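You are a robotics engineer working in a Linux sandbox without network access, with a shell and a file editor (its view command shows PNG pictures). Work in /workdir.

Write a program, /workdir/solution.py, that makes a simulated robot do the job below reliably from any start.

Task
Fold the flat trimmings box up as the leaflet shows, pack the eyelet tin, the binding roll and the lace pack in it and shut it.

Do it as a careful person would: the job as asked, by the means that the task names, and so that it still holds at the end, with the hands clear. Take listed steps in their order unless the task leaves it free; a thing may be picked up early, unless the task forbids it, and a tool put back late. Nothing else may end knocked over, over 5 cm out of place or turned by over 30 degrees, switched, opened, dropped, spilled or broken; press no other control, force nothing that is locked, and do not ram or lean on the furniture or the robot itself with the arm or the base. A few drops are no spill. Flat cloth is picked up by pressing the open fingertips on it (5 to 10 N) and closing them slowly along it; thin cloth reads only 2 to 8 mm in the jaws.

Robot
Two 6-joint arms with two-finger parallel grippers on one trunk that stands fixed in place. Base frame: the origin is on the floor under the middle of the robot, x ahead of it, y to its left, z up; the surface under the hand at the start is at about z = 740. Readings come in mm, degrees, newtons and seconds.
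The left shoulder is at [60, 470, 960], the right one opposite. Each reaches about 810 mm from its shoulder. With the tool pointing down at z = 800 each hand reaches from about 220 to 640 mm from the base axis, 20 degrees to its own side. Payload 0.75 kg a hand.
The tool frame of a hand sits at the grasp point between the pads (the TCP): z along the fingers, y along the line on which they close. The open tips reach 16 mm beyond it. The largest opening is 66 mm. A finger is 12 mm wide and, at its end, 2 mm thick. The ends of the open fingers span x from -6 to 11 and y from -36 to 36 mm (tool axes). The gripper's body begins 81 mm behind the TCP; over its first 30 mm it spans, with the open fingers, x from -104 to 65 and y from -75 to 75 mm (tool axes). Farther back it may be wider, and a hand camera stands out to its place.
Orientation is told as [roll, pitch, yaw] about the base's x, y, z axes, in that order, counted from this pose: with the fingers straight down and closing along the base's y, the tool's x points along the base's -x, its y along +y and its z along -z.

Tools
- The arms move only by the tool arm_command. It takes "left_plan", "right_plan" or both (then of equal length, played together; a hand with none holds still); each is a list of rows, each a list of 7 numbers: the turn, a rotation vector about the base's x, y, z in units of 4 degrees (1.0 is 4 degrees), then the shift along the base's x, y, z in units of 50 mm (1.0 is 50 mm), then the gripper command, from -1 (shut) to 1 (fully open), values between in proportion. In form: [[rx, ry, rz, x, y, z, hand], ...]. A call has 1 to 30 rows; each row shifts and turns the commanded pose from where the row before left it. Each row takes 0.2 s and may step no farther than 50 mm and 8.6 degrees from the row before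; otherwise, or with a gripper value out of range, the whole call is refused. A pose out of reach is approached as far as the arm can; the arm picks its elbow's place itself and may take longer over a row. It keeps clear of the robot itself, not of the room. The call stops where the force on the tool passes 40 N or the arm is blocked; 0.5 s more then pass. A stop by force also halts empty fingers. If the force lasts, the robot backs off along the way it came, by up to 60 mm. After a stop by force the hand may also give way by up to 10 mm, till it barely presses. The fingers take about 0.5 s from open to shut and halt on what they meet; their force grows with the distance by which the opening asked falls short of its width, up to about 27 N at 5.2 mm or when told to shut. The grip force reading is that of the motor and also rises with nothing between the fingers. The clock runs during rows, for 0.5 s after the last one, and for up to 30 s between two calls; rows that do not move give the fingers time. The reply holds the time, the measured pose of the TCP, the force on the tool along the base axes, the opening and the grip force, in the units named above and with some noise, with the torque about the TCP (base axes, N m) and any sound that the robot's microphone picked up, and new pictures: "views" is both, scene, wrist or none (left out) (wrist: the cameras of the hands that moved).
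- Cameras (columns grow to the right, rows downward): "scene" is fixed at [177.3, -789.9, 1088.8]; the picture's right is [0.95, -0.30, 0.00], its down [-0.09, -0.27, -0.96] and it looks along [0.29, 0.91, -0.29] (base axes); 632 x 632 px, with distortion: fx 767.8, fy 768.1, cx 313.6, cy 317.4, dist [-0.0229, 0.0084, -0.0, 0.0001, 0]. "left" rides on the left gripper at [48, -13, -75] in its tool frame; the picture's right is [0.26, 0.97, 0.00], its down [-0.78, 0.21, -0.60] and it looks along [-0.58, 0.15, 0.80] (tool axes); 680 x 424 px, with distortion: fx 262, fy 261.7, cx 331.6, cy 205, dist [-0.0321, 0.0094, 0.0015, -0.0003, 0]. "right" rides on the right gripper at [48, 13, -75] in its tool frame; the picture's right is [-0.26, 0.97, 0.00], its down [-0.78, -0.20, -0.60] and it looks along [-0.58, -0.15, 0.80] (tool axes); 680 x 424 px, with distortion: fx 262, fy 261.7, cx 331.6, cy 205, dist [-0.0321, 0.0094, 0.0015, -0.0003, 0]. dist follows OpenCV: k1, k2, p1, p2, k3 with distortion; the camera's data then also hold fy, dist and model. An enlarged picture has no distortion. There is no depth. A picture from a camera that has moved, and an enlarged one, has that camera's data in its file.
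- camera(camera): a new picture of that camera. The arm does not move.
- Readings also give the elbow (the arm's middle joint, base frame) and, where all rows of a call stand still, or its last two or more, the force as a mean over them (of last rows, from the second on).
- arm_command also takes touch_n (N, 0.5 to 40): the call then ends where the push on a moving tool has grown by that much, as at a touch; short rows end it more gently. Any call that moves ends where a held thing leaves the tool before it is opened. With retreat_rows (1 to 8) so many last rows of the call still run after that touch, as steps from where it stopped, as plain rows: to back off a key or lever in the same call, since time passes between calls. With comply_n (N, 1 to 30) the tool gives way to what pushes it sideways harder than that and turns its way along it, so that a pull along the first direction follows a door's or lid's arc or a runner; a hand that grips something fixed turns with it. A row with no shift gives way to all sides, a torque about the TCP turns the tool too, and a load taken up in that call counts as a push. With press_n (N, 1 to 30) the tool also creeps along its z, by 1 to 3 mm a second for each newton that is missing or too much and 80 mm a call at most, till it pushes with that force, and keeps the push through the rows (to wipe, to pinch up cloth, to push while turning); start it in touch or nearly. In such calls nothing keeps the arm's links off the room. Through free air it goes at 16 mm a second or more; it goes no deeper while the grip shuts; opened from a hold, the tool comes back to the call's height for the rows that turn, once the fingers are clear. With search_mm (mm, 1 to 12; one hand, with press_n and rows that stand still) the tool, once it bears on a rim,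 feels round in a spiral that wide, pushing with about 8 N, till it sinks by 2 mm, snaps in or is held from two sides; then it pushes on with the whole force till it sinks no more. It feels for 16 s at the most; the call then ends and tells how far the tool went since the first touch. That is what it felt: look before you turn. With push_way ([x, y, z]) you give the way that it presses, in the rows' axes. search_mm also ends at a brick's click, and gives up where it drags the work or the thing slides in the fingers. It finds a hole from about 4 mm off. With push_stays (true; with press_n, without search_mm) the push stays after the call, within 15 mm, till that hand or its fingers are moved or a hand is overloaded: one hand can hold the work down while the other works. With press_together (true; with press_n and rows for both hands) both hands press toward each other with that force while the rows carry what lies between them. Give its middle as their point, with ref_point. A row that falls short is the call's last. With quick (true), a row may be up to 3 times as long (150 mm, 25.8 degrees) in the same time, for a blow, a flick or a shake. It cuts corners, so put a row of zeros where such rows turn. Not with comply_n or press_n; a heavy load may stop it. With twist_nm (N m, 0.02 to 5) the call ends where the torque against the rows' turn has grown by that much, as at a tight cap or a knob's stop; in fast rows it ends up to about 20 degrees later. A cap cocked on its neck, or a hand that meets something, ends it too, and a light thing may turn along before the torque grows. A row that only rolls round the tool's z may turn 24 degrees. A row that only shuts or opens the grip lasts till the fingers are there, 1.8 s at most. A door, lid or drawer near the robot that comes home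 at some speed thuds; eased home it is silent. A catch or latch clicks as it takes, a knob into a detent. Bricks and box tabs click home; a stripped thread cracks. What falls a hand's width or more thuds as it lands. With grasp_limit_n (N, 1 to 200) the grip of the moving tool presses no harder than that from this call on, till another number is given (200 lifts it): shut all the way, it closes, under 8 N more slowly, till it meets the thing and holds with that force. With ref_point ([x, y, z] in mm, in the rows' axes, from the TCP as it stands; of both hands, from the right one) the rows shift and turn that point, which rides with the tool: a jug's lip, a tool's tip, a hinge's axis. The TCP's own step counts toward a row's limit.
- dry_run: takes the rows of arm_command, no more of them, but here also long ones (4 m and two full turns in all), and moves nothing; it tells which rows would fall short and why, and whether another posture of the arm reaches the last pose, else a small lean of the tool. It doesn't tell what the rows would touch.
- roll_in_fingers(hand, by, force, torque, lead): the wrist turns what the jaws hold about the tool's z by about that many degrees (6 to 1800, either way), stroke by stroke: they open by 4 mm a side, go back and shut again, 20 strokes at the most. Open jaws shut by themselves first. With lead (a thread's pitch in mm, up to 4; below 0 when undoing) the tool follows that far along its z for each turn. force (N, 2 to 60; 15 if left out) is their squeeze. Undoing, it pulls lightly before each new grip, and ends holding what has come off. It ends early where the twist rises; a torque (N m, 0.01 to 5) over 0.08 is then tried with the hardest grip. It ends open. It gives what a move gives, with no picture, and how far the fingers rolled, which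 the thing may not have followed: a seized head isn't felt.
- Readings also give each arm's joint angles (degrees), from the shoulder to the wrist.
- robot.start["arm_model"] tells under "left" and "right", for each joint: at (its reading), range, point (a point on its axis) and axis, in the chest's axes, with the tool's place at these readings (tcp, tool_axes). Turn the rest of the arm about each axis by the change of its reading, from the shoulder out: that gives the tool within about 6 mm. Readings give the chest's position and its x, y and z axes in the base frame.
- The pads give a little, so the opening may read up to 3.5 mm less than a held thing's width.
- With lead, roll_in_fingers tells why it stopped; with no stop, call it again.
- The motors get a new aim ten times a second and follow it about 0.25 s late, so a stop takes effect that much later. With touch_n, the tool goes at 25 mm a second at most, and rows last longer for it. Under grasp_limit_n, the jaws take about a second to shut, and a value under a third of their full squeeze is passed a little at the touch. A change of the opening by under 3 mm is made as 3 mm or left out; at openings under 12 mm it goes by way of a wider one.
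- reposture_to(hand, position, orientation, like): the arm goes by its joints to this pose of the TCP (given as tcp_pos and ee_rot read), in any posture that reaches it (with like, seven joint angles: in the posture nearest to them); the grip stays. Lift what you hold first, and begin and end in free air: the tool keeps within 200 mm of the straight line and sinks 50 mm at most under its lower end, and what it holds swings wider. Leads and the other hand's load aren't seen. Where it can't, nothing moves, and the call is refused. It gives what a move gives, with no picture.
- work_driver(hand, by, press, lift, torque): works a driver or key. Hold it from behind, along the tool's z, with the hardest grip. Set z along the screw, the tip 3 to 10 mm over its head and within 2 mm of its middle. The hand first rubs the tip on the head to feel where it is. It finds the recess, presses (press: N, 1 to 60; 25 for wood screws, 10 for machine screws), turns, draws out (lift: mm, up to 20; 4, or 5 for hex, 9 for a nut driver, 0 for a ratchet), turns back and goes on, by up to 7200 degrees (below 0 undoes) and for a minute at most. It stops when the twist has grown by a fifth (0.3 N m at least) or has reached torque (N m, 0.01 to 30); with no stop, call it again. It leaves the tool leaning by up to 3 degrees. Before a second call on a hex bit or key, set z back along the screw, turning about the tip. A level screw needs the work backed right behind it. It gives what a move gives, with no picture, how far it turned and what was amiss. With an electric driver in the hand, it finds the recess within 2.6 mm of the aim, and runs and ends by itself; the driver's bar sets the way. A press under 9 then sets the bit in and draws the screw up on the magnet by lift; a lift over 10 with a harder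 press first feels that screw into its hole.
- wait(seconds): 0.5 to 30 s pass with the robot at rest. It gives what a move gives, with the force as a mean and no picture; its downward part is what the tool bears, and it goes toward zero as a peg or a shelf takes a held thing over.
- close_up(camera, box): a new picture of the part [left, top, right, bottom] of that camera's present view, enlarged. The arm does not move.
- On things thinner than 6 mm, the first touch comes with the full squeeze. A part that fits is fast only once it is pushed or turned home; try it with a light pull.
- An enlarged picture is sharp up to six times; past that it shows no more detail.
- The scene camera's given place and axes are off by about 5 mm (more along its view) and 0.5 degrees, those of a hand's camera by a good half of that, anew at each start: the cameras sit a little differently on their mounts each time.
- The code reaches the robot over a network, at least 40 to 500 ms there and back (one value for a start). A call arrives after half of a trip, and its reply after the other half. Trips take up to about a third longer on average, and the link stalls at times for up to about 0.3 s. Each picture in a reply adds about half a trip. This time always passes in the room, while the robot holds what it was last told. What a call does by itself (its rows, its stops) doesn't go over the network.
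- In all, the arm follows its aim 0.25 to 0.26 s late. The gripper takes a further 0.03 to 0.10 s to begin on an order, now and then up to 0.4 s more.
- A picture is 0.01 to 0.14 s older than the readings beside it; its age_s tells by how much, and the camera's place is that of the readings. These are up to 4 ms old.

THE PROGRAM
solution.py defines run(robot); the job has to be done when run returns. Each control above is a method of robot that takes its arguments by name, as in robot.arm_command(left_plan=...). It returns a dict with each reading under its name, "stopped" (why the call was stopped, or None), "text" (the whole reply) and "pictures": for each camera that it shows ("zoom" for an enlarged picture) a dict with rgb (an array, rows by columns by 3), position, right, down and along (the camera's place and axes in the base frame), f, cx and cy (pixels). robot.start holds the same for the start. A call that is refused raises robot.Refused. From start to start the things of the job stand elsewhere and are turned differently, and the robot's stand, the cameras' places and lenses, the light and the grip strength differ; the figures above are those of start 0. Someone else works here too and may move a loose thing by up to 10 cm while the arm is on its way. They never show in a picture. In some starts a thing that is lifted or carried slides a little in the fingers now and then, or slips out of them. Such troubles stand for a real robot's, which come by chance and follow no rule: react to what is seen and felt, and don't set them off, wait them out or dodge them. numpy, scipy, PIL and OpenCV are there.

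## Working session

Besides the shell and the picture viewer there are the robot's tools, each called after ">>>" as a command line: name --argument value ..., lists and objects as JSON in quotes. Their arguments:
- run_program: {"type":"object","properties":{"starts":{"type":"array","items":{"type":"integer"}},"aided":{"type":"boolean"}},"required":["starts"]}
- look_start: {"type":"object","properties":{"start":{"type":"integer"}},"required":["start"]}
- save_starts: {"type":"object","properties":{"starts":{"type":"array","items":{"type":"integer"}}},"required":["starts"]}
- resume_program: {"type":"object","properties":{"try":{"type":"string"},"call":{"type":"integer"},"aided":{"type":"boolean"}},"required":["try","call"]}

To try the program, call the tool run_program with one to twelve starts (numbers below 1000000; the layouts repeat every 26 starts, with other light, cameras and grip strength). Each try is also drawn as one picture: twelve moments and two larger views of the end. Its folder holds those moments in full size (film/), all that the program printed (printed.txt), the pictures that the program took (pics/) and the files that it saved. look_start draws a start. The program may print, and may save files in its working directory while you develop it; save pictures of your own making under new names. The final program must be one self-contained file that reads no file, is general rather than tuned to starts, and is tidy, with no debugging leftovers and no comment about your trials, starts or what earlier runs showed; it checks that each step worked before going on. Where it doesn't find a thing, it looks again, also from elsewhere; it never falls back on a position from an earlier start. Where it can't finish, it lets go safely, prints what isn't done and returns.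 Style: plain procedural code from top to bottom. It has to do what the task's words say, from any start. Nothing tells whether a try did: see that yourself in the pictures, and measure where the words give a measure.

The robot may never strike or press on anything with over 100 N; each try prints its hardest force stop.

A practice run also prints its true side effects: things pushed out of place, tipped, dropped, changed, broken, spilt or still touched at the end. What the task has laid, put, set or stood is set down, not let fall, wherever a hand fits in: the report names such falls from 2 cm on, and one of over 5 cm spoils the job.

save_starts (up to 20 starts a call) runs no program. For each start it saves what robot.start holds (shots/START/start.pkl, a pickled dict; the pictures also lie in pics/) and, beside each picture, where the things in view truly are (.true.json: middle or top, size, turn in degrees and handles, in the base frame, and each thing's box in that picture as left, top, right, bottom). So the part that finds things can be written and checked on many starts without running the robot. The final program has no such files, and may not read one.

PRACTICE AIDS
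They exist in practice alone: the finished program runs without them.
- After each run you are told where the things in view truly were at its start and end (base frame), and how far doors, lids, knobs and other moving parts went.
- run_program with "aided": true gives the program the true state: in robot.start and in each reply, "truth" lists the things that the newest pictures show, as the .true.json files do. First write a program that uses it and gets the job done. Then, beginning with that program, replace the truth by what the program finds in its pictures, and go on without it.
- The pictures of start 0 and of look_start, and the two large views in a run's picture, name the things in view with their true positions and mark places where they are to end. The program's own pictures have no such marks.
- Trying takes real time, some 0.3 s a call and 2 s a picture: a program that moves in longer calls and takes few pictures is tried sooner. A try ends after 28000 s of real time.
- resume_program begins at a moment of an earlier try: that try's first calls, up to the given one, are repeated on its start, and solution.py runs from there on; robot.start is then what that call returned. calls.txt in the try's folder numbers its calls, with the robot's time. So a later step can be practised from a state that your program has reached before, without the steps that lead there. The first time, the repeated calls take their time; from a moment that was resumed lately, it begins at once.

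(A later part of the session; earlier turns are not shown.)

```bash
cd /workdir/dev; cat p5_fold.py
```

```text
# ---------------------------------------------------------------- holding and shifting the box

def lid_hand():
    return HANDS[S.mirror < 0]


def front_hand():
    return HANDS[S.mirror > 0]


def holding_pose(h, p, roll=90):
    R = reaching(h, p, roll * SIDE[h])
    return p + corner_rise(R) * UP, R


def hold(h, u, v, roll=90, force=19):
    """Presses the shut fingertips on a spot of card that lies on the table."""
    p, R = holding_pose(h, at(u, v, CARD), roll)
    travel(h, p + 25 * UP, R, 0)
    move(h, (p,), pushing(-force * UP), step=6)


def lift_off(*hands):
    go({h: [(pose(h)[0], None, None, ZERO), (pose(h)[0] + 25 * UP,)] for h in hands}, step=8)


def pinch_wall(h, p, R, force=0):
    """Takes an upright wall between the fingers and pushes it down with that force."""
    travel(h, p + 45 * UP, R, 44)
    settle(h)
    move(h, (p,), step=8)
    move(h, fingers(0), STAY, STAY, pushing(-force * UP), grasp_limit_n=200)
    if not 1 < opening(h) < 13:
        raise Trouble("the wall was missed")


def release_wall(h):
    move(h, (pose(h)[0], None, None, ZERO), fingers(36), STAY, (pose(h)[0] + 50 * UP,), step=12)


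def hold_for(h, spots, options, poses, purpose=None):
    """Holds the box down with the other hand so that this one has room for its poses, and tells the option chosen."""
    def score(option, spot):
        holder = holding_pose(OTHER[h], at(*spot[:2], CARD), spot[2])
        other = balls(OTHER[h], *holder, 0)
        return min(room(OTHER[h], *holder, other=NOBODY), room_along(h, poses(*option), other))

    option, spot = choose([(option, spot) for option in options for spot in spots], score, 4, purpose)
    note("hold_for", option, spot)  #dev
    hold(OTHER[h], *spot)
    return option


FOR_FAR, FOR_NEAR, FOR_LID, FOR_PACKING = range(4)
STATION = {FAR: FOR_FAR, NEAR: FOR_NEAR}


def stations():
    """The places of the box at which the hands reach its far half, its near half, the lid's flaps and its inside well."""
    places = (398, -22, 24), (max(440, S.front + 135), -55, 20), (max(475, S.front + 216), -50, 33), (420, -25, 30)
    return [np.array([x, y * S.mirror, 90 + (yaw - 90) * S.mirror]) for x, y, yaw in places]


def shift_to(place):
    shift = place - S.est["box"]
    return np.r_[shift[:2], wrap(shift[2])]


def lies_at(place, slack=1):
    return (abs(shift_to(place)) < slack * np.array([8, 14, 4])).all()


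def carried(p, shift):
    """Where a point of the box comes to when the box is shifted and turned."""
    return at(0, 0) + np.r_[shift[:2], 0] + rz(shift[2]) @ (p - at(0, 0))


def drag_blank(place):
    """Slides the flat blank to a place with a fingertip of each hand; they go a little farther, as the card lags behind."""
    shift, lid, front = shift_to(place), lid_hand(), front_hand()
    goal, shift = S.est["box"] + shift, shift + np.clip(0.3 * shift, [-12, -25, -10], [12, 25, 10])

    def score(lid_spot, front_spot):
        worst = 99
        for t in (0, 0.5, 1):
            a, b = holding_pose(lid, carried(at(*lid_spot, CARD), t * shift)), holding_pose(front, carried(at(*front_spot, CARD), t * shift))
            worst = min(worst, room(lid, *a, other=balls(front, *b, 0)), room(front, *b, other=balls(lid, *a, 0)),
                        (min(a[0][0], b[0][0]) - S.front - 15) / 3)
        return worst

    spots = dict(zip((lid, front), choose([((u, v), (w, -100)) for u, v in ((60, 150), (60, 200), (20, 170), (100, 180), (113, 90))
                                           for w in (0, 40, -40, 70)], score)))
    for h in spots:
        hold(h, *spots[h], force=13)
    start = {h: pose(h)[0] for h in HANDS}
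    count = int(max(norm(carried(start[h], shift) - start[h]) for h in HANDS) / 12) + 1
    push = {h: 3 * unit(carried(start[h], shift / 10) - start[h]) for h in HANDS}
    for k in range(1, count + 6):
        aim = {h: carried(start[h], shift * min(k / count, 1)) for h in HANDS}
        go({h: [(aim[h], holding_pose(h, aim[h])[1], 0, push[h] - 13 * UP)] for h in HANDS}, step=6)
        lag = {h: (aim[h] - pose(h)[0]) * [1, 1, 0] for h in HANDS}
        line = unit(aim["left"] - aim["right"])
        stretch = (lag["left"] - lag["right"]) @ line / 2 * line
        if k >= count and max(norm(lag[h] - SIDE[h] * stretch) for h in HANDS) < 3:
            break
        for h in HANDS:
            force = (push[h] + 0.6 * np.linalg.solve(softness(h), lag[h] - SIDE[h] * stretch)) * [1, 1, 0]
            push[h] = force * min(1, 8 / norm(force))
    lift_off(*HANDS)
    S.est["box"] = goal


def slide_by_wall(place):
    """Slides the box to a place by its front wall or, till that is made, by its far side."""
    shift = shift_to(place)
    if "front wall" in S.fixed:
        h, p, e, t = front_hand(), at(0, -65.7, 25), way(0, -1), way(-1, 0)
    else:
        h, p, e, t = lid_hand(), at(91.5, 25, 20), way(1, 0), way(0, 1)
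    R, = choose([(grip(e, 0, t, along, flip),) for along in (20, 25, 15, 30, 10, 35, 40) for flip in (1, -1)],
                lambda R: room_along(h, [(p, R, 30), (carried(p, shift), rz(shift[2]) @ R, 30)]), 6)
    pinch_wall(h, p, R)
    p, count = np.r_[pose(h)[0][:2], p[2]], int(max(norm(shift[:2]) / 15, abs(shift[2]) / 5)) + 1
    move(h, *[(carried(p, shift * t), rz(shift[2] * t) @ R) for t in np.linspace(0, 1, count + 1)], step=10, swivel=3)
    settle(h)
    S.est["box"] = S.est["box"] + shift
    release_wall(h)


# ---------------------------------------------------------------- folding

def hinge_of(name, aside=0):
    """A point on the hinge of a panel that lies flat, the panel's outward direction and that of its hinge."""
    panel = PANELS[name]
    along = abs(panel.out[[1, 0, 2]])
    return at(*(panel.hinge + aside * along)[:2]), way(*panel.out), way(*along)


def lift_edge(h, hinge, e, t, along, flip, width, tilt):
    """Starts a crease: one fingertip stands behind it while the other takes the panel's edge and rolls it up.

    The jaws are never asked to close so far that the standing fingertip could slide onto the panel."""
    inset = min(12, 58 - width)
    gap = width + inset + 7

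    def about(c, lean, span, asked=None):
        R = grip(e, lean, t, along, flip)
        return between(c, R, -e, span), R, asked

    c = hinge - inset * e + (CARD + 6 * sin(along)) * UP
    high = c + (gap * sin(7) - CARD) * UP
    travel(h, *about(high + 22 * UP, 7, gap, gap))
    move(h, about(high + 5 * UP, 7, gap), step=5)
    settle(h)
    move(h, about(high, 7, gap), pushing(-10 * UP), STAY, STAY, step=3)
    table = finger(h, e)[2]
    move(h, about(c, 2.6, gap), about(c, -2, gap), pushing(-21 * UP), STAY, swivel=2.5)
    c = finger(h, -e)
    level = -2 + np.degrees((finger(h, e)[2] - table) / gap)
    move(h, about(c, level, gap), STAY, swivel=2.5)
    move(h, *[about(c + 0.6 * max(0, d - 7) * e, level + 0.04 * d, gap - min(d, 7 + 0.6 * (d - 7)), gap - d) for d in (3.5, 7, 10.5)],
         STAY, STAY)
    move(h, pushing(-21 * UP - 3 * e), fingers(width - 2), STAY, STAY, grasp_limit_n=13)
    note("lift", h, along, flip, "table", table - TABLE - 6 * sin(along), "level", level, "edge", (finger(h, e) - hinge) @ e - width, "behind", opening(h) - width)  #dev
    c, behind = finger(h, -e), np.clip(opening(h) - width, 0, 15)
    move(h, *[about(c, lean, behind * cos(lean) + np.sqrt(width**2 - (behind * sin(lean)) ** 2)) for lean in np.linspace(0, -tilt, 7)[1:]],
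         STAY, swivel=2.5)
    note("gap", opening(h) - width, S.reply[h + "_gripper_force"])  #dev
    c, gap = finger(h, -e), opening(h) + 8
    move(h, about(c, -tilt, gap, gap), pushing(ZERO), about(c + 15 * swing(-e, 50), -tilt, gap), grasp_limit_n=200)


def start_crease(name, aside, hands):
    hinge, e, t = hinge_of(name, aside)
    width = PANELS[name].width

    def score(option):
        h, s, along, flip = option
        return room_along(h, [(hinge + 15 * e + z * UP, grip(e, lean, s * t, along, flip), width + 15)
                              for lean, z in ((7, 28), (0, 3), (-18, 9), (-36, 16))])

    options = [((h, s, along, flip),) for along in (0, 10, 20, 25, 30) for h in hands for s in (1, -1) for flip in (1, -1)]
    (h, s, along, flip), = choose(options, score, 6, "start " + name)
    lift_edge(h, hinge, e, s * t, along, flip, width, 36)
    S.est = folded(S.est, {name: 16})


def bend_over(name, aside, h, spots, top):
    """Gets a fingertip under a raised panel and bends it over to the angle top, from where it springs back."""
    hinge, e, t = hinge_of(name, aside)
    width, gap = PANELS[name].width, 30

    def sweep(a, R):
        n, corner = swing(e, a + 90), 6 * abs(R[2, 0])
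        radius = width - np.interp(a, [0, 30, 60], [6, 7, 11])
        return between(hinge + radius * swing(e, a) + CARD / 2 * (UP - n) + corner * abs(n[2]) * UP, R, e, gap), R, n

    def low(r, z, R):
        return between(hinge + (width + r) * e + (z + 6 * abs(R[2, 0])) * UP, R, e, gap)

    def poses(s, along, flip):
        R = grip(e, 24, s * t, along, flip)
        return [(low(25, 5, R), R, gap)] + [(*sweep(a, R)[:2], gap) for a in (10, 90, top)]

    s, along, flip = hold_for(h, spots, [(s, along, flip) for along in (0, 10, 20, 25, 30, 35) for s in (1, -1) for flip in (1, -1)], poses)
    R, first = grip(e, 24, s * t, along, flip), max(8, angle(name) - 22)
    if first > 12:
        travel(h, sweep(first, R)[0] - 40 * R[:, 2], R, gap)
        move(h, sweep(first, R)[:2], step=8)
    else:
        travel(h, low(25, 14, R), R, gap, height=810)
        move(h, (low(19, 5, R),), step=3)
        glide(h, low(7, 3, R))
        glide(h, low(-5, 3, R))
    push = crank(h, lambda a: sweep(a, R), [first, *[a for a in (18, 30, 45, 60, 75, 90, 105, 118, 130, 140, 150) if first < a < top - 6], top - 5])
    for force in np.arange(push, 19, 1.5):
        p, _, n = sweep(top + 2, R)
        move(h, (p, R, None, force * n), STAY)
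        d = finger(h, e) - hinge - (CARD / 2 + 6 * abs(R[2, 0] * n[2])) * UP
        reached = azimuth([d @ e, d[2]]) + np.degrees(CARD / 2 / norm([d @ e, d[2]]))
        if reached > top:
            break
    note("bent", name, push, force, reached)  #dev
    call("wait", seconds=3)
    rest = 0.62 * (top - 7)
    move(h, *[(*sweep(a, R)[:2], None, ZERO) for a in np.linspace(top - 15, rest - 16, 5)], (sweep(rest - 16, R)[0] + 40 * UP,), step=8)
    S.est = folded(S.est, {name: rest})
    park(h)
    lift_off(OTHER[h])


# The corners of the shut fingertips, and the ways in which the fingers' edges run from them.
SHUT_TIP = np.array([(6 * x, 2 * y, 0) for x in (1, -1) for y in (1, -1)])
SHUT_EDGES = np.array([(0.15 * x, 0.28 * y, -1) for x in (1, -1) for y in (1, -1)])


def fold_ear(s, end):
    """Swings an ear round behind its wall with the shut fingertips, while the other hand holds the box."""
    name, top = WHICH[s] + ("back ear" if end > 0 else "front ear"), 149
    h, out, inward = lid_hand() if end > 0 else front_hand(), way(0, end), way(-s, 0)
    first = min(angle(name), 60) - 16

    def sweep(a, R):
        n = cos(a) * inward - sin(a) * out
        corners, edges = SHUT_TIP @ R.T, SHUT_EDGES @ R.T
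        standoff = CARD / 2 + (np.r_[corners, corners + edges * 23 / edges[:, 2:]] @ n).max()
        return at(91.5 * s, 65.7 * end, 15) + (38 if end > 0 else 44) * (cos(a) * out + sin(a) * inward) - standoff * n, R, n

    def poses(along, lean, flip):
        R = grip(out, lean, -inward, along, flip)
        return [(sweep(first, R)[0] - 40 * R[:, 2], R)] + [sweep(a, R)[:2] for a in (first, 0, 45, 90, 120, top)]

    if end > 0:
        options = [(along, lean, flip) for along, lean in ((20, 15), (20, 20), (17, 20), (25, 15), (14, 23)) for flip in (1, -1)]
        along, lean, flip = hold_for(h, [(-10, -45, 90), (20, -45, 90)], options, poses, name)
    else:
        def score(option, holder):
            pinch = at(91.5 * s, 36, 20), grip(way(s, 0), 0, way(0, 1), *holder)
            other = balls(OTHER[h], *pinch, 3)
            return min(room(OTHER[h], *pinch, 44, NOBODY), room_along(h, poses(*option), other))

        options = [(along, lean, flip) for along in (20, 10, 0, -10, -20, -25, -30, -35) for lean in (15, 8) for flip in (1, -1)]
        holders = [(along, flip) for along in ((0, 10, 20) if s == NEAR else (15, 25)) for flip in (1, -1)]
        (along, lean, flip), holder = choose([(option, holder) for option in options for holder in holders], score, 2.5, name)
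        note("ear", along, lean, flip, holder)  #dev
        pinch_wall(OTHER[h], at(91.5 * s, 36, 20), grip(way(s, 0), 0, way(0, 1), *holder), 6)
        S.est["box"] = S.est["box"] + np.r_[way(in_box(pose(OTHER[h])[0])[0] - 91.5 * s, 0)[:2], 0]
    R = grip(out, lean, -inward, along, flip)
    travel(h, sweep(first, R)[0] - 40 * R[:, 2], R, 0)
    move(h, sweep(first, R)[:2], step=8)
    crank(h, lambda a: sweep(a, R), [*np.arange(first + 14, top - 5, 14), top, top], 0.3, 0.003, 4)
    call("wait", seconds=3)
    move(h, *[(*sweep(a, R)[:2], None, ZERO) for a in (120, 95, 70)], (sweep(70, R)[0] - 45 * R[:, 2],), step=8)
    S.est = folded(S.est, {name: 86})
    park(h)
    if end > 0:
        lift_off(OTHER[h])
    else:
        release_wall(OTHER[h])


def start_wall_top():
    hinge, e, t = hinge_of("wall top", 14)
    lift_edge(front_hand(), hinge, e, -t, 20, 1, PANELS["wall top"].width + PANELS["inner wall"].width, 40)
    S.est = folded(S.est, {"wall top": 13})


# Angles of front wall, wall top and inner wall; how far from the edge the upper finger bears; lean; opening; push.
TOP_CREASE = [(0, 20, 28, 14, 45, 0, 1), (0, 22, 42, 29, 45, 0, 4), (0, 42, 40, 30, 45, 0, 8), (0, 65, 35, 27, 45, 0, 7)]
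FRONT_ROLL = [(68, 37, 18, 27, 45, 46, 2), (83, 50, 22, 26, 45, 44, 3), (87, 72, 30, 22, 38, 37, 3), (89, 90, 40, 17, 24, 36, 2),
              (89, 92, 55, 10, 8, 40, 1), (89, 92, 62, 3, 0, 42, 1)]
FRONT = ("front wall", "wall top", "inner wall")


def rolled(front, top, inner, inset, lean, gap, push):
    """The point of a path at which the upper finger bears on the inner wall as in a row of these tables."""
    e, total = way(0, -1), front + top + inner
    R, n = grip(e, lean, way(-1, 0), 25), -swing(e, total + 90)
    edge = at(0, -69, CARD / 2) + 43.1 * swing(e, front) + 6.7 * swing(e, front + top) + 41.2 * swing(e, total)
    c = (edge - inset * swing(e, max(total, 112 - lean)) + 1.8 * n + 2 * np.clip((200 - total) / 60, 0, 1) * e
         + 6 * sin(25) * max(n[2], 0) * UP)
    return between(c, R, -e, gap), R, gap, -push * n


def crease_wall_top():
    """Holds the front wall flat and pushes the inner wall up close to its root, so that the wall top's crease must give way."""
    h, e = front_hand(), way(0, -1)
    rows = [(0, max(angle("wall top") + angle("inner wall"), 0), 0, 7, 45, 0, 0), *TOP_CREASE]
    hold(OTHER[h], 0, -92, force=22)
    p, R, gap, _ = rolled(*rows[0])
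    travel(h, p + 14 * e + 15 * UP, R, gap, height=810)
    move(h, (p + 9 * e,), step=6)
    follow(h, [rolled(*keyframe(rows, k)) for k in np.arange(0, len(rows) - 0.4, 0.5)])
    move(h, (pose(h)[0], None, None, ZERO), (pose(h)[0] + 45 * e + 5 * UP,), step=8)
    S.est = folded(S.est, {"wall top": 40, "inner wall": 20})
    park(h)
    lift_off(OTHER[h])


def raise_front():
    """Lifts the front wall by the inner wall till it stands; from there it springs half way back."""
    h, e, first = front_hand(), way(0, -1), max(angle("front wall"), 0)
    bend = angle("wall top") + angle("inner wall")

    def lifted(front):
        total = min(bend + first + 0.65 * (front - first), 97)
        root = at(0, -69, CARD / 2) + 43.1 * swing(e, front) + 6.7 * swing(e, front + 0.6 * (total - front))
        return root + 22 * swing(e, total), grip(e, 90 - total, way(-1, 0), 20)

    hold(OTHER[h], 40, 15, force=22)
    p, R = lifted(first)
    travel(h, p - 45 * R[:, 2], R, 34)
    move(h, (p,), step=8)
    move(h, fingers(0), STAY, STAY)
    if opening(h) < 1:
        raise Trouble("the inner wall was missed")
    move(h, *[(*lifted(front), None, 3 * swing(e, front + 90)) for front in np.linspace(first, 88, 9)[1:]], STAY, STAY, step=8)
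    trace(h, "top")  #dev
    p, R = lifted(52)
    move(h, (*lifted(70), None, ZERO), (p, R), fingers(36), STAY, (p - 45 * R[:, 2],), step=12)
    S.est = folded(S.est, {"front wall": 48, "wall top": 25, "inner wall": 14})
    park(h)
    lift_off(OTHER[h])


def roll_front():
    """Rolls the front wall over the ears and pinches the inner wall home till its tabs click."""
    h, e, t, along = front_hand(), way(0, -1), way(-1, 0), 25
    now = [angle(name) for name in FRONT]
    rows = [(*now, 26, 45, 46, 0), *[row for row in FRONT_ROLL if sum(row[:3]) > min(sum(now) + 15, 180)]]
    hold(OTHER[h], 0, 35, force=16)
    p, R, gap, _ = rolled(*rows[0])
    out = swing(e, sum(now) - 90)
    travel(h, p + 22 * out + 8 * UP, R, gap, height=810)
    move(h, (p + 10 * out,), step=6)
    follow(h, [rolled(*keyframe(rows, k)) for k in np.arange(0, len(rows) - 0.4, 0.5)])
    move(h, (at(0, -65.7, 9), grip(e, 0, t, along), 42, ZERO))
    for _ in range(4):
        move(h, fingers(0), *[STAY] * 7)
        trace(h, "pinch", S.clicks)  #dev
        if opening(h) < 10:
            break
    if 1 < opening(h) < 10:
        seat_tabs(h)
    move(h, fingers(max(30, opening(h) + 8)), STAY, (pose(h)[0] + 60 * UP,), step=10, grasp_limit_n=200)
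    S.est = folded(S.est, dict(zip(FRONT, (89, 88, 92))))
    park(h)
    lift_off(OTHER[h])


def seat_tabs(h):
    """Strokes the inner wall down with a light pinch till its tabs click into the floor, and once more."""
    for stroke in range(4):
        p, locked = np.r_[pose(h)[0][:2], TABLE + 22], S.clicks
        move(h, fingers(13), (p,), step=5)
        move(h, fingers(0), STAY, STAY, grasp_limit_n=9)
        move(h, (p - 12 * UP, None, None, -19 * UP), STAY, STAY, pushing(ZERO), step=4)
        trace(h, "dragged", S.clicks)  #dev
        if locked and stroke:
            break


def lid_point(back, lid, r, out=0):
    """A point so far along the lid and so far out from it, at these angles of back wall and lid."""
    e = way(0, 1)
    return at(0, 69, CARD / 2) + 43.1 * swing(e, back) + r * swing(e, back + lid) + out * swing(e, back + lid - 90)


def sideways_options(alongs):
    return [(s, along, flip) for along in alongs for s in (1, -1) for flip in (1, -1)]


def raise_back():
    """Lifts the lid by its flap to start the back wall's crease, then pushes it upright from behind."""
    h, e = lid_hand(), way(0, 1)

    def by_flap(back, s, along, flip):
        lean = 12 - back / 2
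        return lid_point(back, min(back, 8), 128.1) + 14 * swing(e, 90 - lean), grip(e, lean, way(s, 0), along, flip)

    def from_behind(back, s, along, flip):
        lid = min(angle("lid") + (back - angle("back wall")) / 2, 10)
        inset = np.interp(back, [20, 60, 90], [26, 18, 10])
        return lid_point(back, lid, 128.1, 1.5) - inset * swing(e, max(67, back + lid)), grip(e, 45, way(s, 0), along, flip)

    hold(OTHER[h], 0, -30, force=18)
    if angle("back wall") < 14:
        option = choose(sideways_options((0, 10, 20)), lambda *x: room_along(h, [(*by_flap(back, *x), 34) for back in (0, 20, 40, 58)]), 6)
        p, R = by_flap(0, *option)
        travel(h, p - 45 * R[:, 2], R, 34)
        move(h, (p,), step=8)
        move(h, fingers(0), STAY, STAY)
        if opening(h) < 1:
            raise Trouble("the flap was missed")
        move(h, *[(*by_flap(back, *option), None, 1.5 * swing(e, back)) for back in (5, 10, 20, 30, 40, 50, 58)], step=12)
        move(h, *[(*by_flap(back, *option), None, ZERO) for back in (40, 27)], step=12)
        p, R = by_flap(27, *option)
        move(h, fingers(40), STAY, (p - 45 * R[:, 2],), step=12)
        S.est = folded(S.est, {"back wall": 20})
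    else:
        first = angle("back wall")
        option = choose(sideways_options((0, 10, 20, 25)), lambda *x: room_along(h, [from_behind(back, *x) for back in (first, 65, 90)]), 6)
        p, R = from_behind(first, *option)
        travel(h, p + 35 * e, R, 0)
        move(h, (p,), *[from_behind(back, *option) for back in np.linspace(first, 92, 6)[1:]], STAY, STAY, step=8)
        move(h, *[from_behind(back, *option) for back in (80, 65, 50)], (from_behind(50, *option)[0] + 35 * e,), step=12)
        S.est = folded(S.est, {"back wall": 42})
    park(h)
    lift_off(OTHER[h])


# Angles of back wall and lid; how far along the lid the upper finger bears; lean; opening. The back wall has to stand
# before the lid comes over, or the wings land on the ears: a lid that is creased already is pushed close to its root.
LID_SWING = [(70, 6, 100, 45, 55), (85, 10, 70, 45, 65), (90, 18, 50, 45, 65), (90, 35, 50, 42, 65), (90, 52, 56, 34, 65), (90, 66, 58, 30, 65)]
CREASED_LID_SWING = [(70, 56, 19, 45, 36), (88, 60, 19, 45, 36), (90, 63, 38, 36, 51), LID_SWING[-1]]


def hold_front_wall(h):
    R, = choose([(grip(way(-1, 0), lean, way(0, -1), along, flip),) for along in (50, 45) for lean in (0, 10, 20) for flip in (1, -1)],
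                lambda R: room(h, at(0, -60, 50), R))
    p = at(0, -60, 46 + corner_rise(R))
    travel(h, p + 15 * UP, R, 0)
    settle(h)
    move(h, (p,), pushing(-15 * UP), step=5)


def shut_lid():
    """Brings the lid over with one hand, then tucks the flap in and presses the lid down with the other."""
    h, front, e = lid_hand(), front_hand(), way(0, 1)

    def round_corner(back, lid, r, lean, gap, s, along, flip):
        R, total = grip(e, lean, way(s, 0), along, flip), back + lid
        c = (lid_point(back, lid, 128.1, 1.5) - (128.1 - r) * swing(e, max(67, total)) + 6 * sin(along) * max(-cos(total), 0) * UP
             + 2 * np.clip((135 - total) / 45, 0, 1) * swing(e, total - 90))
        return between(c, R, -e, gap), R, gap

    now = angle("back wall"), angle("lid")
    first, table = ((105, 45, 25), LID_SWING) if now[1] < 25 else ((20, 45, 36), CREASED_LID_SWING)
    rows = [(*now, *first), *[row for row in table if row[0] > min(now[0] + 3, 87)]]
    hold_front_wall(front)
    option = choose([(1, 20, -1)] + sideways_options((0, 10, 20, 25)), lambda *x: room_along(h, [round_corner(*row, *x) for row in rows]), 6)
    p, R, gap = round_corner(*rows[0], *option)
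    travel(h, p + 38 * e, R, gap, height=880)
    move(h, (p,), step=8)
    for k in range(1, len(rows)):
        move(h, *[round_corner(*keyframe(rows, x), *option) for x in (k - 0.5, k)], step=8)
        settle(h, 1)
        trace(h, "swing")  #dev
    move(h, pushing(-2 * UP))
    move(front, (pose(front)[0], None, None, ZERO), (pose(front)[0] + way(0, -50, 30),), step=8)
    S.est = folded(S.est, {"back wall": 90, "lid": 62})
    travel(front, *aimed(front, at(0, -20, 60), 170, 45, 280, 0), 66, height=860)
    if not fit_views([close_view(camera, box_points(), 25) for camera in (front, "scene")], ("lid", "flap")) or angle("lid") < 45:
        raise Trouble("the lid has not come over")
    if ABORT and S.tried.setdefault("abort", []).append(1) is None and len(S.tried["abort"]) == 1: raise Trouble("abort")  #dev
    tuck_flap(front)
    move(h, (S.goal[h][0] + way(0, 40, 40), None, None, ZERO), step=8)
    leave_lid(front)


def leave_lid(h):
    call("wait", seconds=3)
    move(h, pushing(ZERO), (pose(h)[0] + 50 * UP,), step=4)
    S.est = folded(S.est, {"back wall": 87, "lid": 93, "flap": 87})


def press_lid():
    """Presses a lid whose flap is tucked in down flush with the walls."""
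    h = front_hand()
    p, R = holding_pose(h, at(0, -38, 45))
    travel(h, p + 45 * UP, R, 0)
    move(h, (p, None, None, -3 * UP), step=4)
    settle(h)
    leave_lid(h)


def tuck_flap(h):
    """Cups the lid's front edge: the lower finger swings the flap in, the upper one takes the lid down and stays on it.

    The finger aims at angles well past the upright, as the lid and the whole box give way to it."""
    e, t, back, first, along = way(0, 1), way(-1, 0), angle("back wall"), angle("lid"), 20
    R = grip(-e, 45, t, along)

    def cupped(lid, flap, r, gap):
        total = back + lid + flap
        return between(lid_point(back, lid, 128.1) + r * swing(e, total) + 2.5 * swing(e, total - 90), R, -e, gap), R, swing(e, total + 90)

    p, _, n = cupped(first, angle("flap"), 27, 37)
    travel(h, p - 27 * n, R, 37, height=850)
    move(h, (p - 10 * n,), step=6)
    settle(h)
    push = crank(h, lambda flap: cupped(first, flap, 27, 37), [*np.arange(angle("flap"), 117, 12), 122], 0.4, 0.028, 6)
    for lid in np.linspace(first, 168 - back, 4)[1:]:
        p, _, n = cupped(lid, 135, 22, 26)
        move(h, (p, R, 26, push * e - 1.5 * UP), step=4)
        trace(h, "down", lid)  #dev
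    c = finger(h, e)
    for lean, gap in ((30, 31), (15, 41), (-3, 50)):
        R = grip(-e, lean, t, along)
        move(h, (between(c, R, e, gap), R, gap, -2 * UP), swivel=4)
        trace(h, "off flap", lean)  #dev
    move(h, (between(np.r_[c[:2], TABLE + 47.5], R, e, gap),), STAY, step=3)
    settle(h)
    trace(h, "pressed")  #dev
```

```bash
cd /workdir/dev; cat p6_pack.py p7_run.py p9_dev.py
```

```text
# ---------------------------------------------------------------- moving the things

def outline_of(name, place):
    """Spheres (x, y, z, radius) that hold a thing at a place (x, y, turn)."""
    spread = np.linspace(-1, 1, 5) * (PACK_LENGTH - WIDTH[PACK] + 8) / 2 if name == PACK else [0]
    return np.array([(*(place[:2] + s * rz(place[2])[:2, 0]), TABLE + 8, WIDTH[name] / 2 + (name == PACK)) for s in spread])


def others_than(name):
    return np.concatenate([outline_of(other, S.things[other]) for other in S.things if other != name] + [[[0, 0, 0, 0]]])


def is_inside(p):
    u, v, _ = in_box(np.r_[p[:2], TABLE])
    return abs(u) < 88 and abs(v) < 66


def route(place, target):
    """The stops (x, y, lift) on a thing's way: low over the table and round the lid, high only over the box's wall."""
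    stops = [(place, 28), (target, 28)]
    if is_inside(target) and not is_inside(place):
        (_, v, _), (u_end, v_end, _) = in_box(np.r_[place[:2], 0]), in_box(np.r_[target[:2], 0])
        detour = [at(u_end, -125)] if v < -100 else [at(185, min(v, 260)), at(185, 130)] * int(v > 130) + [at(148, v_end)]
        stops = [(place, 28), *[(p, 28) for p in detour], (detour[-1], 54), (target, 54)]
    return np.array([(*p[:2], lift) for p, lift in [(place, CARD * is_inside(place)), *stops, (target, CARD * is_inside(target))]])


def carrying(stops, R, gap, swivel):
    """The hand's poses at these stops; it has done its turn before it crosses the wall."""
    z = 3.5 + corner_rise(R) + abs(R[2, 1]) * gap / 2
    offset = np.r_[R[:2, 2] * (10 - z), TABLE + z]
    lengths = np.cumsum(np.r_[0, norm(np.diff(stops[:, :2], axis=0), axis=1)])
    turns = [rz(swivel * t) for t in np.clip(lengths / (lengths[max(2, len(stops) - 4)] + 1e-6), 0, 1)]
    return [(p + T @ offset, T @ R) for p, T in zip(stops, turns)]


def finely(path, step=50, swivel=30):
    """A path of poses with more poses in between; its turns are about the vertical."""
    poses = path[:1]
    for (a, A), (b, B) in zip(path, path[1:]):
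        spin = turn_between(A, B)
        poses += [(a + (b - a) * t, turn(*spin * t) @ A) for t in np.linspace(0, 1, int(max(norm(b - a) / step, norm(spin) / swivel)) + 2)[1:]]
    return poses


def plan_grasp(name, target, closings):
    """The best way to take a thing to a target, where the fingers are to close along one of those azimuths.

    Returns its score, the hand, its axes and opening at the thing and its turn on the way."""
    place = S.things[name]
    h, stops = "left" if (place[1] + target[1]) > 0 else "right", route(place, target)
    obstacles = np.r_[np.c_[box_points(), np.full(len(box_points()), 2)], others_than(name)]
    obstacles = obstacles[obstacles[:, 2] > TABLE + 6]

    def grasp(along, lean, flip, start, end):
        e, skew = rz(start)[:, 0], abs(cos(start - place[2])) if name == PACK else 0
        gap = min(66, WIDTH[name] + (10 if is_inside(place) else 20) + 25 * skew)
        return grip(e, lean, np.cross(UP, e), along, flip), gap, wrap(end - start)

    def score(*option):
        R, gap, swivel = grasp(*option)
        path = carrying(stops, R, gap, swivel)
        worst = min(room(h, *path[1]), room(h, *path[-2]))
        if worst > -3:
            way_there = finely(path[1:])
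            jump = abs(np.diff([joints_for(h, *x)[5] for x in way_there])).max()
            worst = min(worst, 90 - jump, *[room(h, *x) for x in way_there], apart(balls(h, *path[0], gap), obstacles) + 2)
            if worst > -3:
                worst = min(worst, *[apart(balls(h, *x, WIDTH[name] + 7), obstacles) + 6 for x in way_there])
        return worst

    if name == PACK:
        options = [(along, lean, flip, place[2] + side + skew, end) for along in (0, 10, 20, 30, 38) for lean in (0, 8, -8, 14, -14)
                   for skew in (0, 12, -12, 24, -24) for side in (90, -90) for flip in (1, -1) for end in closings]
        options.sort(key=lambda x: x[0] + 3 * abs(x[1]) + 200 * abs(cos(x[3] - place[2])))
    else:
        options = [(along, 0, flip, end + swivel, end) for along in (0, 10, 20, 30, 38) for swivel in sorted(range(-150, 151, 15), key=abs)
                   for flip in (1, -1) for end in closings]
    option = choose(options, score, 3)
    note("grasp", name, option, score(*option))  #dev
    return score(*option), h, *grasp(*option)


def pick_up(name, target, closings):
    """Takes a thing, after a last look at it from just above; tells the hand and its path to the target."""
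    for _ in range(4):
        _, h, R, gap, swivel = plan_grasp(name, target, closings)
        before = S.things[name]
        travel(h, carrying(route(before, target), R, gap, swivel)[0][0] - 75 * R[:, 2], R, 66, height=850)
        found = sight(full_view(h), name, CARD * is_inside(before))
        note("hover", name, before, found, S.truth.get(name, {}).get("centre"))  #dev
        if found is None:
            find_thing(name)
            continue
        S.things[name] = found
        if norm(found[:2] - before[:2]) < 10 and (name != PACK or abs(sin(found[2] - before[2])) < 0.12):
            break
    else:
        raise Trouble(f"the {name} doesn't stay put")
    (p, _), *path = carrying(route(found, target), R, gap, swivel)
    move(h, (p + 22 * UP, R, gap), step=15)
    settle(h)
    glide(h, p)
    if pose(h)[0][2] > p[2] + 5:
        raise Trouble(f"a finger has come down on the {name}")
    S.held = h
    move(h, fingers(0), STAY, STAY, STAY, grasp_limit_n=16)
    note("took", name, opening(h), pose(h)[0] - p)  #dev
    if abs(opening(h) - WIDTH[name] + 1) > 5:
        raise Trouble(f"the {name} was missed")
    return h, path


def bring(name, target, closings):
    """Carries a thing to a target and sets it down."""
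    h, (lifted, *on_the_way, above, (down, R)) = pick_up(name, target, closings)
    move(h, lifted, step=6)
    for poses in (on_the_way, [above]):
        if poses:
            move(h, *poses, step=15)
            settle(h)
    move(h, (down + 12 * UP,), step=6)
    glide(h, down)
    move(h, pushing(-2 * UP), STAY)
    note("set", name, opening(h), pose(h)[0] - down)  #dev
    if abs(opening(h) - WIDTH[name]) > 8:
        raise Trouble(f"the {name} has slipped out")
    S.held, S.things[name] = None, np.r_[target[:2], azimuth(R[:, 1]) + 90]
    move(h, fingers(WIDTH[name] + 7), STAY, pushing(ZERO), (pose(h)[0] + 60 * UP,), step=8, grasp_limit_n=200)


def work_area(first):
    """Points of the table that the box covers at this station, at the later ones and on the way to them."""
    flat = np.concatenate(list(COVER.values()))
    points, box = [], S.est["box"]
    for index, place in list(enumerate(stations()))[first:]:
        if index >= FOR_LID:
            flat = flat[flat[:, 1] > -90]
        shift = np.r_[place[:2] - box[:2], wrap(place[2] - box[2])]
        points += [flat @ box_axes(box + shift * t).T + [*(box + shift * t)[:2], TABLE] for t in np.linspace(0.15, 1, 4)]
        box = place
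    return np.concatenate(points)


def put_aside(name, area):
    """Sets a thing on the nearest free spot of its side of the table, within easy reach."""
    place = S.things[name]
    h, blocked = "left" if place[1] > 0 else "right", np.r_[area, box_points()]

    def cost(spot):
        outline = outline_of(name, spot)
        margin = min(outline[:, 0].min() - S.front, outline[:, 1].min() - S.ends[0], S.ends[1] - outline[:, 1].max()) - outline[0, 3]
        shortfall = max(0, 52 - apart(outline, blocked), 35 - apart(outline, others_than(name)), 2 * (20 - margin))
        return 30 * shortfall + norm(spot[:2] - place[:2]) + max(0, spot[0] - 480)

    yaws = (0, 45 * SIDE[h], -45 * SIDE[h]) if name == PACK else (0,)
    spots = [np.array([x, y * SIDE[h], yaw]) for x in range(330, 561, 15) for y in range(200, 451, 15) for yaw in yaws]
    spot = min(spots, key=cost)
    note("aside", name, place, spot, cost(spot))  #dev
    bring(name, spot, [spot[2] + 90, spot[2] - 90] if name == PACK else range(-180, 180, 45))
    find_thing(name)


def slot(name):
    """A thing's place in the box: the pack lies along the wall on the right, the tin and the roll beside it."""
    if name == PACK:
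        return at(0, -20 if S.mirror > 0 else 30)
    return at(36 if name == TIN else -36, 26 if S.mirror > 0 else -20)


def is_packed(name):
    place = S.things[name]
    askew = name == PACK and abs(rz(place[2])[:, 0] @ way(0, 1)) > 0.3
    return norm(place[:2] - slot(name)[:2]) < 13 and not askew


def pack(name):
    across = [90] if name == PACK else [0, 20, -20, 35, -35]
    closings = [azimuth(way(1, 0)) + skew + side for skew in across for side in (0, 180)]
    if plan_grasp(name, slot(name), closings)[0] < -1 and not is_inside(S.things[name]):
        put_aside(name, box_points())
    bring(name, slot(name), closings)
# ---------------------------------------------------------------- the job

def draw_back(h):
    """Takes a hand up and home by plain commands, wherever it has got to."""
    step = (15 * UP + 5 * unit((shoulder(h) - pose(h)[0]) * [1, 1, 0])) / 50
    for _ in range(5):
        if pose(h)[0][2] < TABLE + 140:
            call("arm_command", views="none", **{h + "_plan": [[0, 0, 0, *map(float, step), S.gap[h] / 33 - 1]] * 4})
    command_joints(h, joints_for(h, home(h), reaching(h, home(h))))


def let_go():
    """After trouble: sets down what is held, opens the fingers a little and draws both hands back."""
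    def attempt(*steps):
        for step in steps:
            with contextlib.suppress(Trouble):
                return step()

    def set_down(h):
        p, R = pose(h)
        move(h, (p, R, None, ZERO), (np.r_[p[:2], TABLE + 4 + CARD * is_inside(p) + corner_rise(R)],), step=5)

    def back_off(h):
        p, R = pose(h)
        move(h, (p, R, None, ZERO), fingers(S.gap[h]), STAY, (p - 30 * R[:, 2] + 25 * UP,), step=8, grasp_limit_n=200)
        park(h)

    h, S.held = S.held, None
    if h and opening(h) > 15:
        attempt(lambda: set_down(h), lambda: set_down(h))
    for h in sorted(set(HANDS) - S.idle | S.lost, key=lambda h: (norm(S.goal[h][2]), h)):
        S.gap[h] = min(66, opening(h) + 10) if opening(h) > 1 else 0
        attempt(lambda: back_off(h), lambda: back_off(h), lambda: draw_back(h), lambda: draw_back(h))


def repeat(what, done, step, look, tries=4):
    """Does a step and looks at the outcome, again and again till it is done."""
    for _ in range(tries):
        if done():
            return
        try:
            note("==", what)  #dev
            step()
        except Trouble as trouble:
            print(f"{what}: {trouble}")
            note("TROUBLE", trouble)  #dev
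            let_go()
        look()
    if not done():
        raise Trouble(f"could not {what}")


def move_box(index, slack=1):
    """Brings the box to one of its stations, having cleared the table for this and the later ones."""
    place = stations()[index]
    if lies_at(place, slack):
        return
    note_things(overview())
    area, flat = work_area(index), angle("far side") < 60
    for name in WIDTH if not S.packed else ():
        repeat(f"put the {name} aside", lambda: apart(outline_of(name, S.things[name]), area) > (35 if flat else 20),
               lambda: put_aside(name, area), see)
    slide = drag_blank if flat else slide_by_wall
    repeat("move the box", lambda: lies_at(place), lambda: slide(place), see)


def fold_up(name, station, least, top, asides, hands, spots):
    """Folds a panel up from the table till it stays at the least angle; the first of the hands bends it over."""
    tops = [top]

    def step():
        move_box(station, slack=1.5)
        if angle(name) < 10:
            start_crease(name, asides[0], hands)
        else:
            if angle(name) > least - 20:
                tops.append(min(tops[-1] + 8, 170))
            bend_over(name, asides[1], hands[0], spots, tops[-1])

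    repeat(f"fold the {name} up", lambda: angle(name) > least, step, lambda: see(*beyond(name)), tries=8)


def fold_sides():
    fold_up("far side", FOR_FAR, 75, 137, (25, 17), [lid_hand()], [(-10, -45, 90), (-30, -45, 90)])
    fold_up("near side", FOR_NEAR, 75, 143, (-48, -34), [front_hand()], [(10, 25, 90), (10, 25, 0), (30, 45, 90)])


def fold_ears():
    def step():
        move_box(STATION[s], slack=1.5)
        fold_ear(s, end)

    for s, end, name in ((NEAR, 1, "near back ear"), (NEAR, -1, "near front ear"), (FAR, 1, "far back ear"), (FAR, -1, "far front ear")):
        repeat(f"fold the {name} in", lambda: angle(name) > 74, step, lambda: see(name), tries=5)


def lock_front():
    def step():
        fold_ears()
        move_box(FOR_FAR, slack=2)
        bend = angle("wall top") + angle("inner wall")
        if angle("front wall") > 35:
            roll_front()
        elif bend > 42:
            raise_front()
        elif bend > 7:
            crease_wall_top()
        else:
            start_wall_top()

    guesses = [dict(zip(FRONT, angles)) for angles in
               ((0, 0, 0), (0, 14, 0), (0, 20, 15), (0, 40, 5), (0, 40, 28), (25, 35, 20), (48, 25, 14), (50, 45, 25), (51, 55, 55), (89, 88, 92))]
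    repeat("lock the front wall", lambda: S.clicks and angle("front wall") > 80,
           step, lambda: see(guesses=guesses), tries=10)
    S.est = folded(S.est, {"front wall": 89, "wall top": 88, "inner wall": 92, "near front ear": 90, "far front ear": 90})
    S.hidden = {"inner wall", "near front ear", "far front ear"}
    S.fixed = {*FRONT, *S.hidden}


def fold_lid():
    lid, front = lid_hand(), front_hand()
    fold_up("near wing", FOR_LID, 88, 161, (0, 0), [front, lid], [(30, 200, 0), (30, 200, 90), (50, 210, 90)])
    fold_up("far wing", FOR_LID, 88, 161, (15, 15), [lid, front], [(-15, 150, 0), (-15, 150, 90), (-30, 130, 90)])
    fold_up("flap", FOR_LID, 50, 113, (20, 20), [lid, front], [(0, 155, 90), (0, 135, 90), (0, 155, 0)])


def lift_lid():
    move_box(FOR_PACKING)
    repeat("raise the back wall", lambda: angle("back wall") > 33, raise_back, lambda: see("back wall", "lid"), tries=5)


def pack_things():
    def look(name):
        see()
        if name not in note_things(S.views):
            find_thing(name)

    note_things(overview())
    for _ in range(3):
        for name in WIDTH:
            repeat(f"pack the {name}", lambda: is_packed(name), lambda: pack(name), lambda: look(name), tries=5)
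    if not all(is_packed(name) for name in WIDTH):
        raise Trouble("the things don't stay in their places")
    S.packed = True


def shut_box():
    def is_tucked():
        return angle("back wall") > 80 and angle("back wall") + angle("lid") > 160

    def is_flush():
        flush, ajar = [overlap(S.views, folded(S.est, {"lid": total - angle("back wall")})) for total in (180, 172)]
        note("flush", flush - ajar)  #dev
        return flush > ajar

    def step():
        if is_tucked():
            press_lid()
        else:
            move_box(FOR_PACKING, slack=2)
            shut_lid()

    guesses = [{"back wall": back, "lid": lid, "flap": flap} for back, lid, flap in
               ((42, 0, 60), (48, 15, 60), (50, 35, 65), (55, 50, 70), (70, 65, 70), (86, 82, 90), (87, 93, 87))]
    repeat("shut the lid", lambda: is_tucked() and is_flush(), step, lambda: see("back wall", "lid", guesses=guesses), tries=5)


def find_everything():
    for camera in CAMERAS:
        learn_camera(camera, S.robot.start["pictures"][camera])
    for h in HANDS:
        command_joints(h, read_joints(h))
    views = find_blank()
    S.front, *S.ends = find_table(views)
    note_things(views)
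    note("table", S.front, S.ends, S.things)  #dev
    for name in WIDTH:
        if name not in S.things:
            find_thing(name)


def run(robot):
    vars(S).update(robot=robot, reply=robot.start, clicks=0, mirror=1, held=None, packed=False, lens={}, things={}, tried={}, fixed=set(), hidden=set(), lost=set(),
                   idle=set(HANDS), command={}, goal={}, bias={}, gap=dict.fromkeys(HANDS, 66))
    S.est = {"box": np.array([440.0, -57, 0]), **{name: np.zeros(1) for name in FOLDS},
             **{h + " joints": np.zeros(6) for h in HANDS}, **{camera + " camera": np.zeros(6) for camera in CAMERAS}}
    steps = [("finding the blank and the things", find_everything), ("the sides", fold_sides), ("the ears", fold_ears),
             ("the front wall", lock_front), ("the lid's flaps", fold_lid), ("the back wall", lift_lid),
             ("packing", pack_things), ("shutting", shut_box)]
    first = begin(robot)  #dev
    for index, (_, step) in enumerate(steps):
        if not first <= index <= LAST: continue  #dev
        S.stage = index  #dev
        try:
            step()
        except Trouble as trouble:
            let_go()
            print(f"Stopped: {trouble}. Not done: {', '.join(what for what, _ in steps[index:])}.")
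            note("GAVE UP", trouble)  #dev
            return
    print("The box is folded, packed and shut.")
# ---------------------------------------------------------------- development only
np.set_printoptions(precision=1, suppress=True, linewidth=250)
S.calls = 0; S.truth = {}; S.verbose = 0; S.keep = 0; S.stage = 0; LAST = 9; RESUME = None; VERBOSE = 0; DRAGS = 0; TRIES = 8; STAGE = None; KEEP = 0
def plain(x):
    if isinstance(x, (float, np.floating)): return round(float(x), 1)
    if isinstance(x, np.ndarray): return str(x.round(1)) if x.ndim < 2 else 'R'
    if isinstance(x, (list, tuple)): return '(' + ' '.join(str(plain(y)) for y in x) + ')'
    if isinstance(x, dict): return ' '.join(f'{k}:{plain(v)}' for k, v in x.items())
    return x
def note(*a): print(' '.join(' '.join(str(plain(x)) for x in (S.calls, *a)).replace('[ ', '[').split()), file=open('log.txt', 'a'))
CAP = 2400; ABORT = 0
S.peak = {h: (0, 0) for h in HANDS}; S.foreseen = {}
def foresee(h, q, lag, force):
    lev, sag, play = statics(h, q); fore = rz(q[0]) @ ry(q[1] + q[2] - 90)
    axes = np.array([UP, rz(q[0])[:, 1], rz(q[0])[:, 1], fore[:, 0], (fore @ rx(q[3]))[:, 1], forward(h, q)[1][:, 2]])
    S.foreseen[h] = F = np.linalg.lstsq(np.c_[lev, axes], lag * play * SERVO, rcond=0.01)[0][:3] + force
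    S.peak[h] = max(S.peak[h], (norm(F), q[2]))
def took(reply):
    for h in HANDS:
        if h in S.foreseen and h + '_wrist_force' in reply:
            print(S.calls, h, *np.round(reply[h + '_wrist_force']), *np.round(-S.foreseen.pop(h)), round(S.peak[h][0]), round(read_joints(h)[2]), file=open('force.txt', 'a'))
            S.peak[h] = (0, 0)
    if reply.get('time_s', 0) > CAP: note('CAP'); raise RuntimeError('cap')
    if 'truth' in reply and reply.get('pictures'):
        for t in reply['truth']: S.truth[t['name']] = dict(t, call=S.calls)
def save(force=False):
    if S.keep or force:
        state = {k: v for k, v in vars(S).items() if k not in ('robot', 'views')}
        state['reply'] = {k: v for k, v in S.reply.items() if k != 'pictures'}
        state['lens'] = {c: SimpleNamespace(**{**vars(l), 'picture': {**l.picture, 'rgb': np.zeros((*l.picture['rgb'].shape[:2], 0))}}) for c, l in S.lens.items()}
        pickle.dump(state, open('state%d.pkl' % S.calls, 'wb'))
def begin(robot):
    global RESUME, STAGE, LAST
    took(robot.start); S.verbose = VERBOSE
    if isinstance(RESUME, list):
        when = lambda run, n: float(open(f'/workdir/runs/{run}/calls.txt').read().split('\n')[n - 1].split()[1])
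        run, n, STAGE = min(RESUME, key=lambda x: abs(when(*x[:2]) - robot.start['time_s']))
        RESUME, LAST = f'/workdir/runs/{run}/state{n}.pkl', STAGE
        note('resume', run, n, robot.start['time_s'], when(run, n))
    if RESUME:
        vars(S).update(pickle.load(open(RESUME, 'rb'))); S.verbose = VERBOSE
        if 'left_tcp_pos' in robot.start: S.reply = robot.start
    S.keep = KEEP
    if STAGE == 7: S.packed = True
    return S.stage if STAGE is None else STAGE
def true_name(name):
    for s, which in WHICH.items():
        if name.startswith(which): return 'flat trimmings box ' + ('left ' if s * S.mirror < 0 else 'right ') + name[len(which):].replace('wing', 'lid wing')
    return 'flat trimmings box ' + name.replace('flap', 'lid flap')
def true_est():
    b = S.truth['flat trimmings box']; e = {'box': np.array([*b['centre'][:2], b['yaw']])}
    for n in FOLDS: e[n] = np.array([S.truth.get(true_name(n), {}).get('now', 0.0)])
    return e
def short(n): return ''.join(w[0] for w in n.split()) if n not in ('flap', 'far wing', 'near wing') else {'flap': 'fl', 'far wing': 'fwg', 'near wing': 'nwg'}[n]
def report(tag, views, est=None):
    est = est or S.est; t = true_est() if S.truth else None
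    d = est['box'] - t['box'] if t else ZERO; d = np.r_[d[:2], wrap(d[2])]
    note(tag, 'agree %.2f' % agreement(views, est)[0], est['box'], d if t else '', ' '.join(
        '%s=%.0f' % (short(n), est[n][0]) + ('/%.0f' % t[n][0] if t and true_name(n) in S.truth and S.calls - S.truth[true_name(n)]['call'] < 4 and abs(t[n][0] - est[n][0]) > 3.5 else '')
        for n in FOLDS if n not in S.fixed and (abs(est[n][0] - getattr(S, 'shown', {}).get(n, 0)) > 3.5 or t and true_name(n) in S.truth and S.calls - S.truth[true_name(n)]['call'] < 4 and abs(t[n][0] - est[n][0]) > 3.5)))
    S.shown = {n: est[n][0] for n in FOLDS}
    if tag == 'blank': note({k: est[k] for k in CALIBRATION if k != 'box'})
    pickle.dump(([(v.camera, v.picture) for v in views], est, S.truth), open('views%d.pkl' % S.calls, 'wb')) if tag != 'blank' else None
    save(True)
def trace(h, *a):
    level = VERBOSE.get(S.stage, 0) if isinstance(VERBOSE, dict) else VERBOSE
    if level:
        level = level if S.truth else 1
        if level > 1: call('camera', camera='scene'); save()
        p, R = pose(h); g = opening(h); e = true_est() if level > 1 else None
        names = {3: (*FRONT, 'near side', 'far side', 'near front ear', 'far front ear'), 7: ('back wall', 'lid', 'flap', 'near wing', 'far wing')}.get(S.stage) or [n for n in FOLDS if e and n in PANELS and true_name(n) in S.truth and abs(e[n][0] - angle(n)) > 3.5]
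        r0 = lambda x: np.round(x).astype(int)
        note(h[0], *[r0(x) if isinstance(x, np.ndarray) else x for x in a], r0(in_box(p + R[:, 1] * g / 2)), r0(in_box(p - R[:, 1] * g / 2)) if g > 1 else '', 'err', r0(in_box(p) - in_box(S.goal[h][0])), 'g', g,
             ' '.join('%s=%.0f' % (short(n), e[n][0]) for n in names) if e else '', r0(e['box']) if e else '')
```

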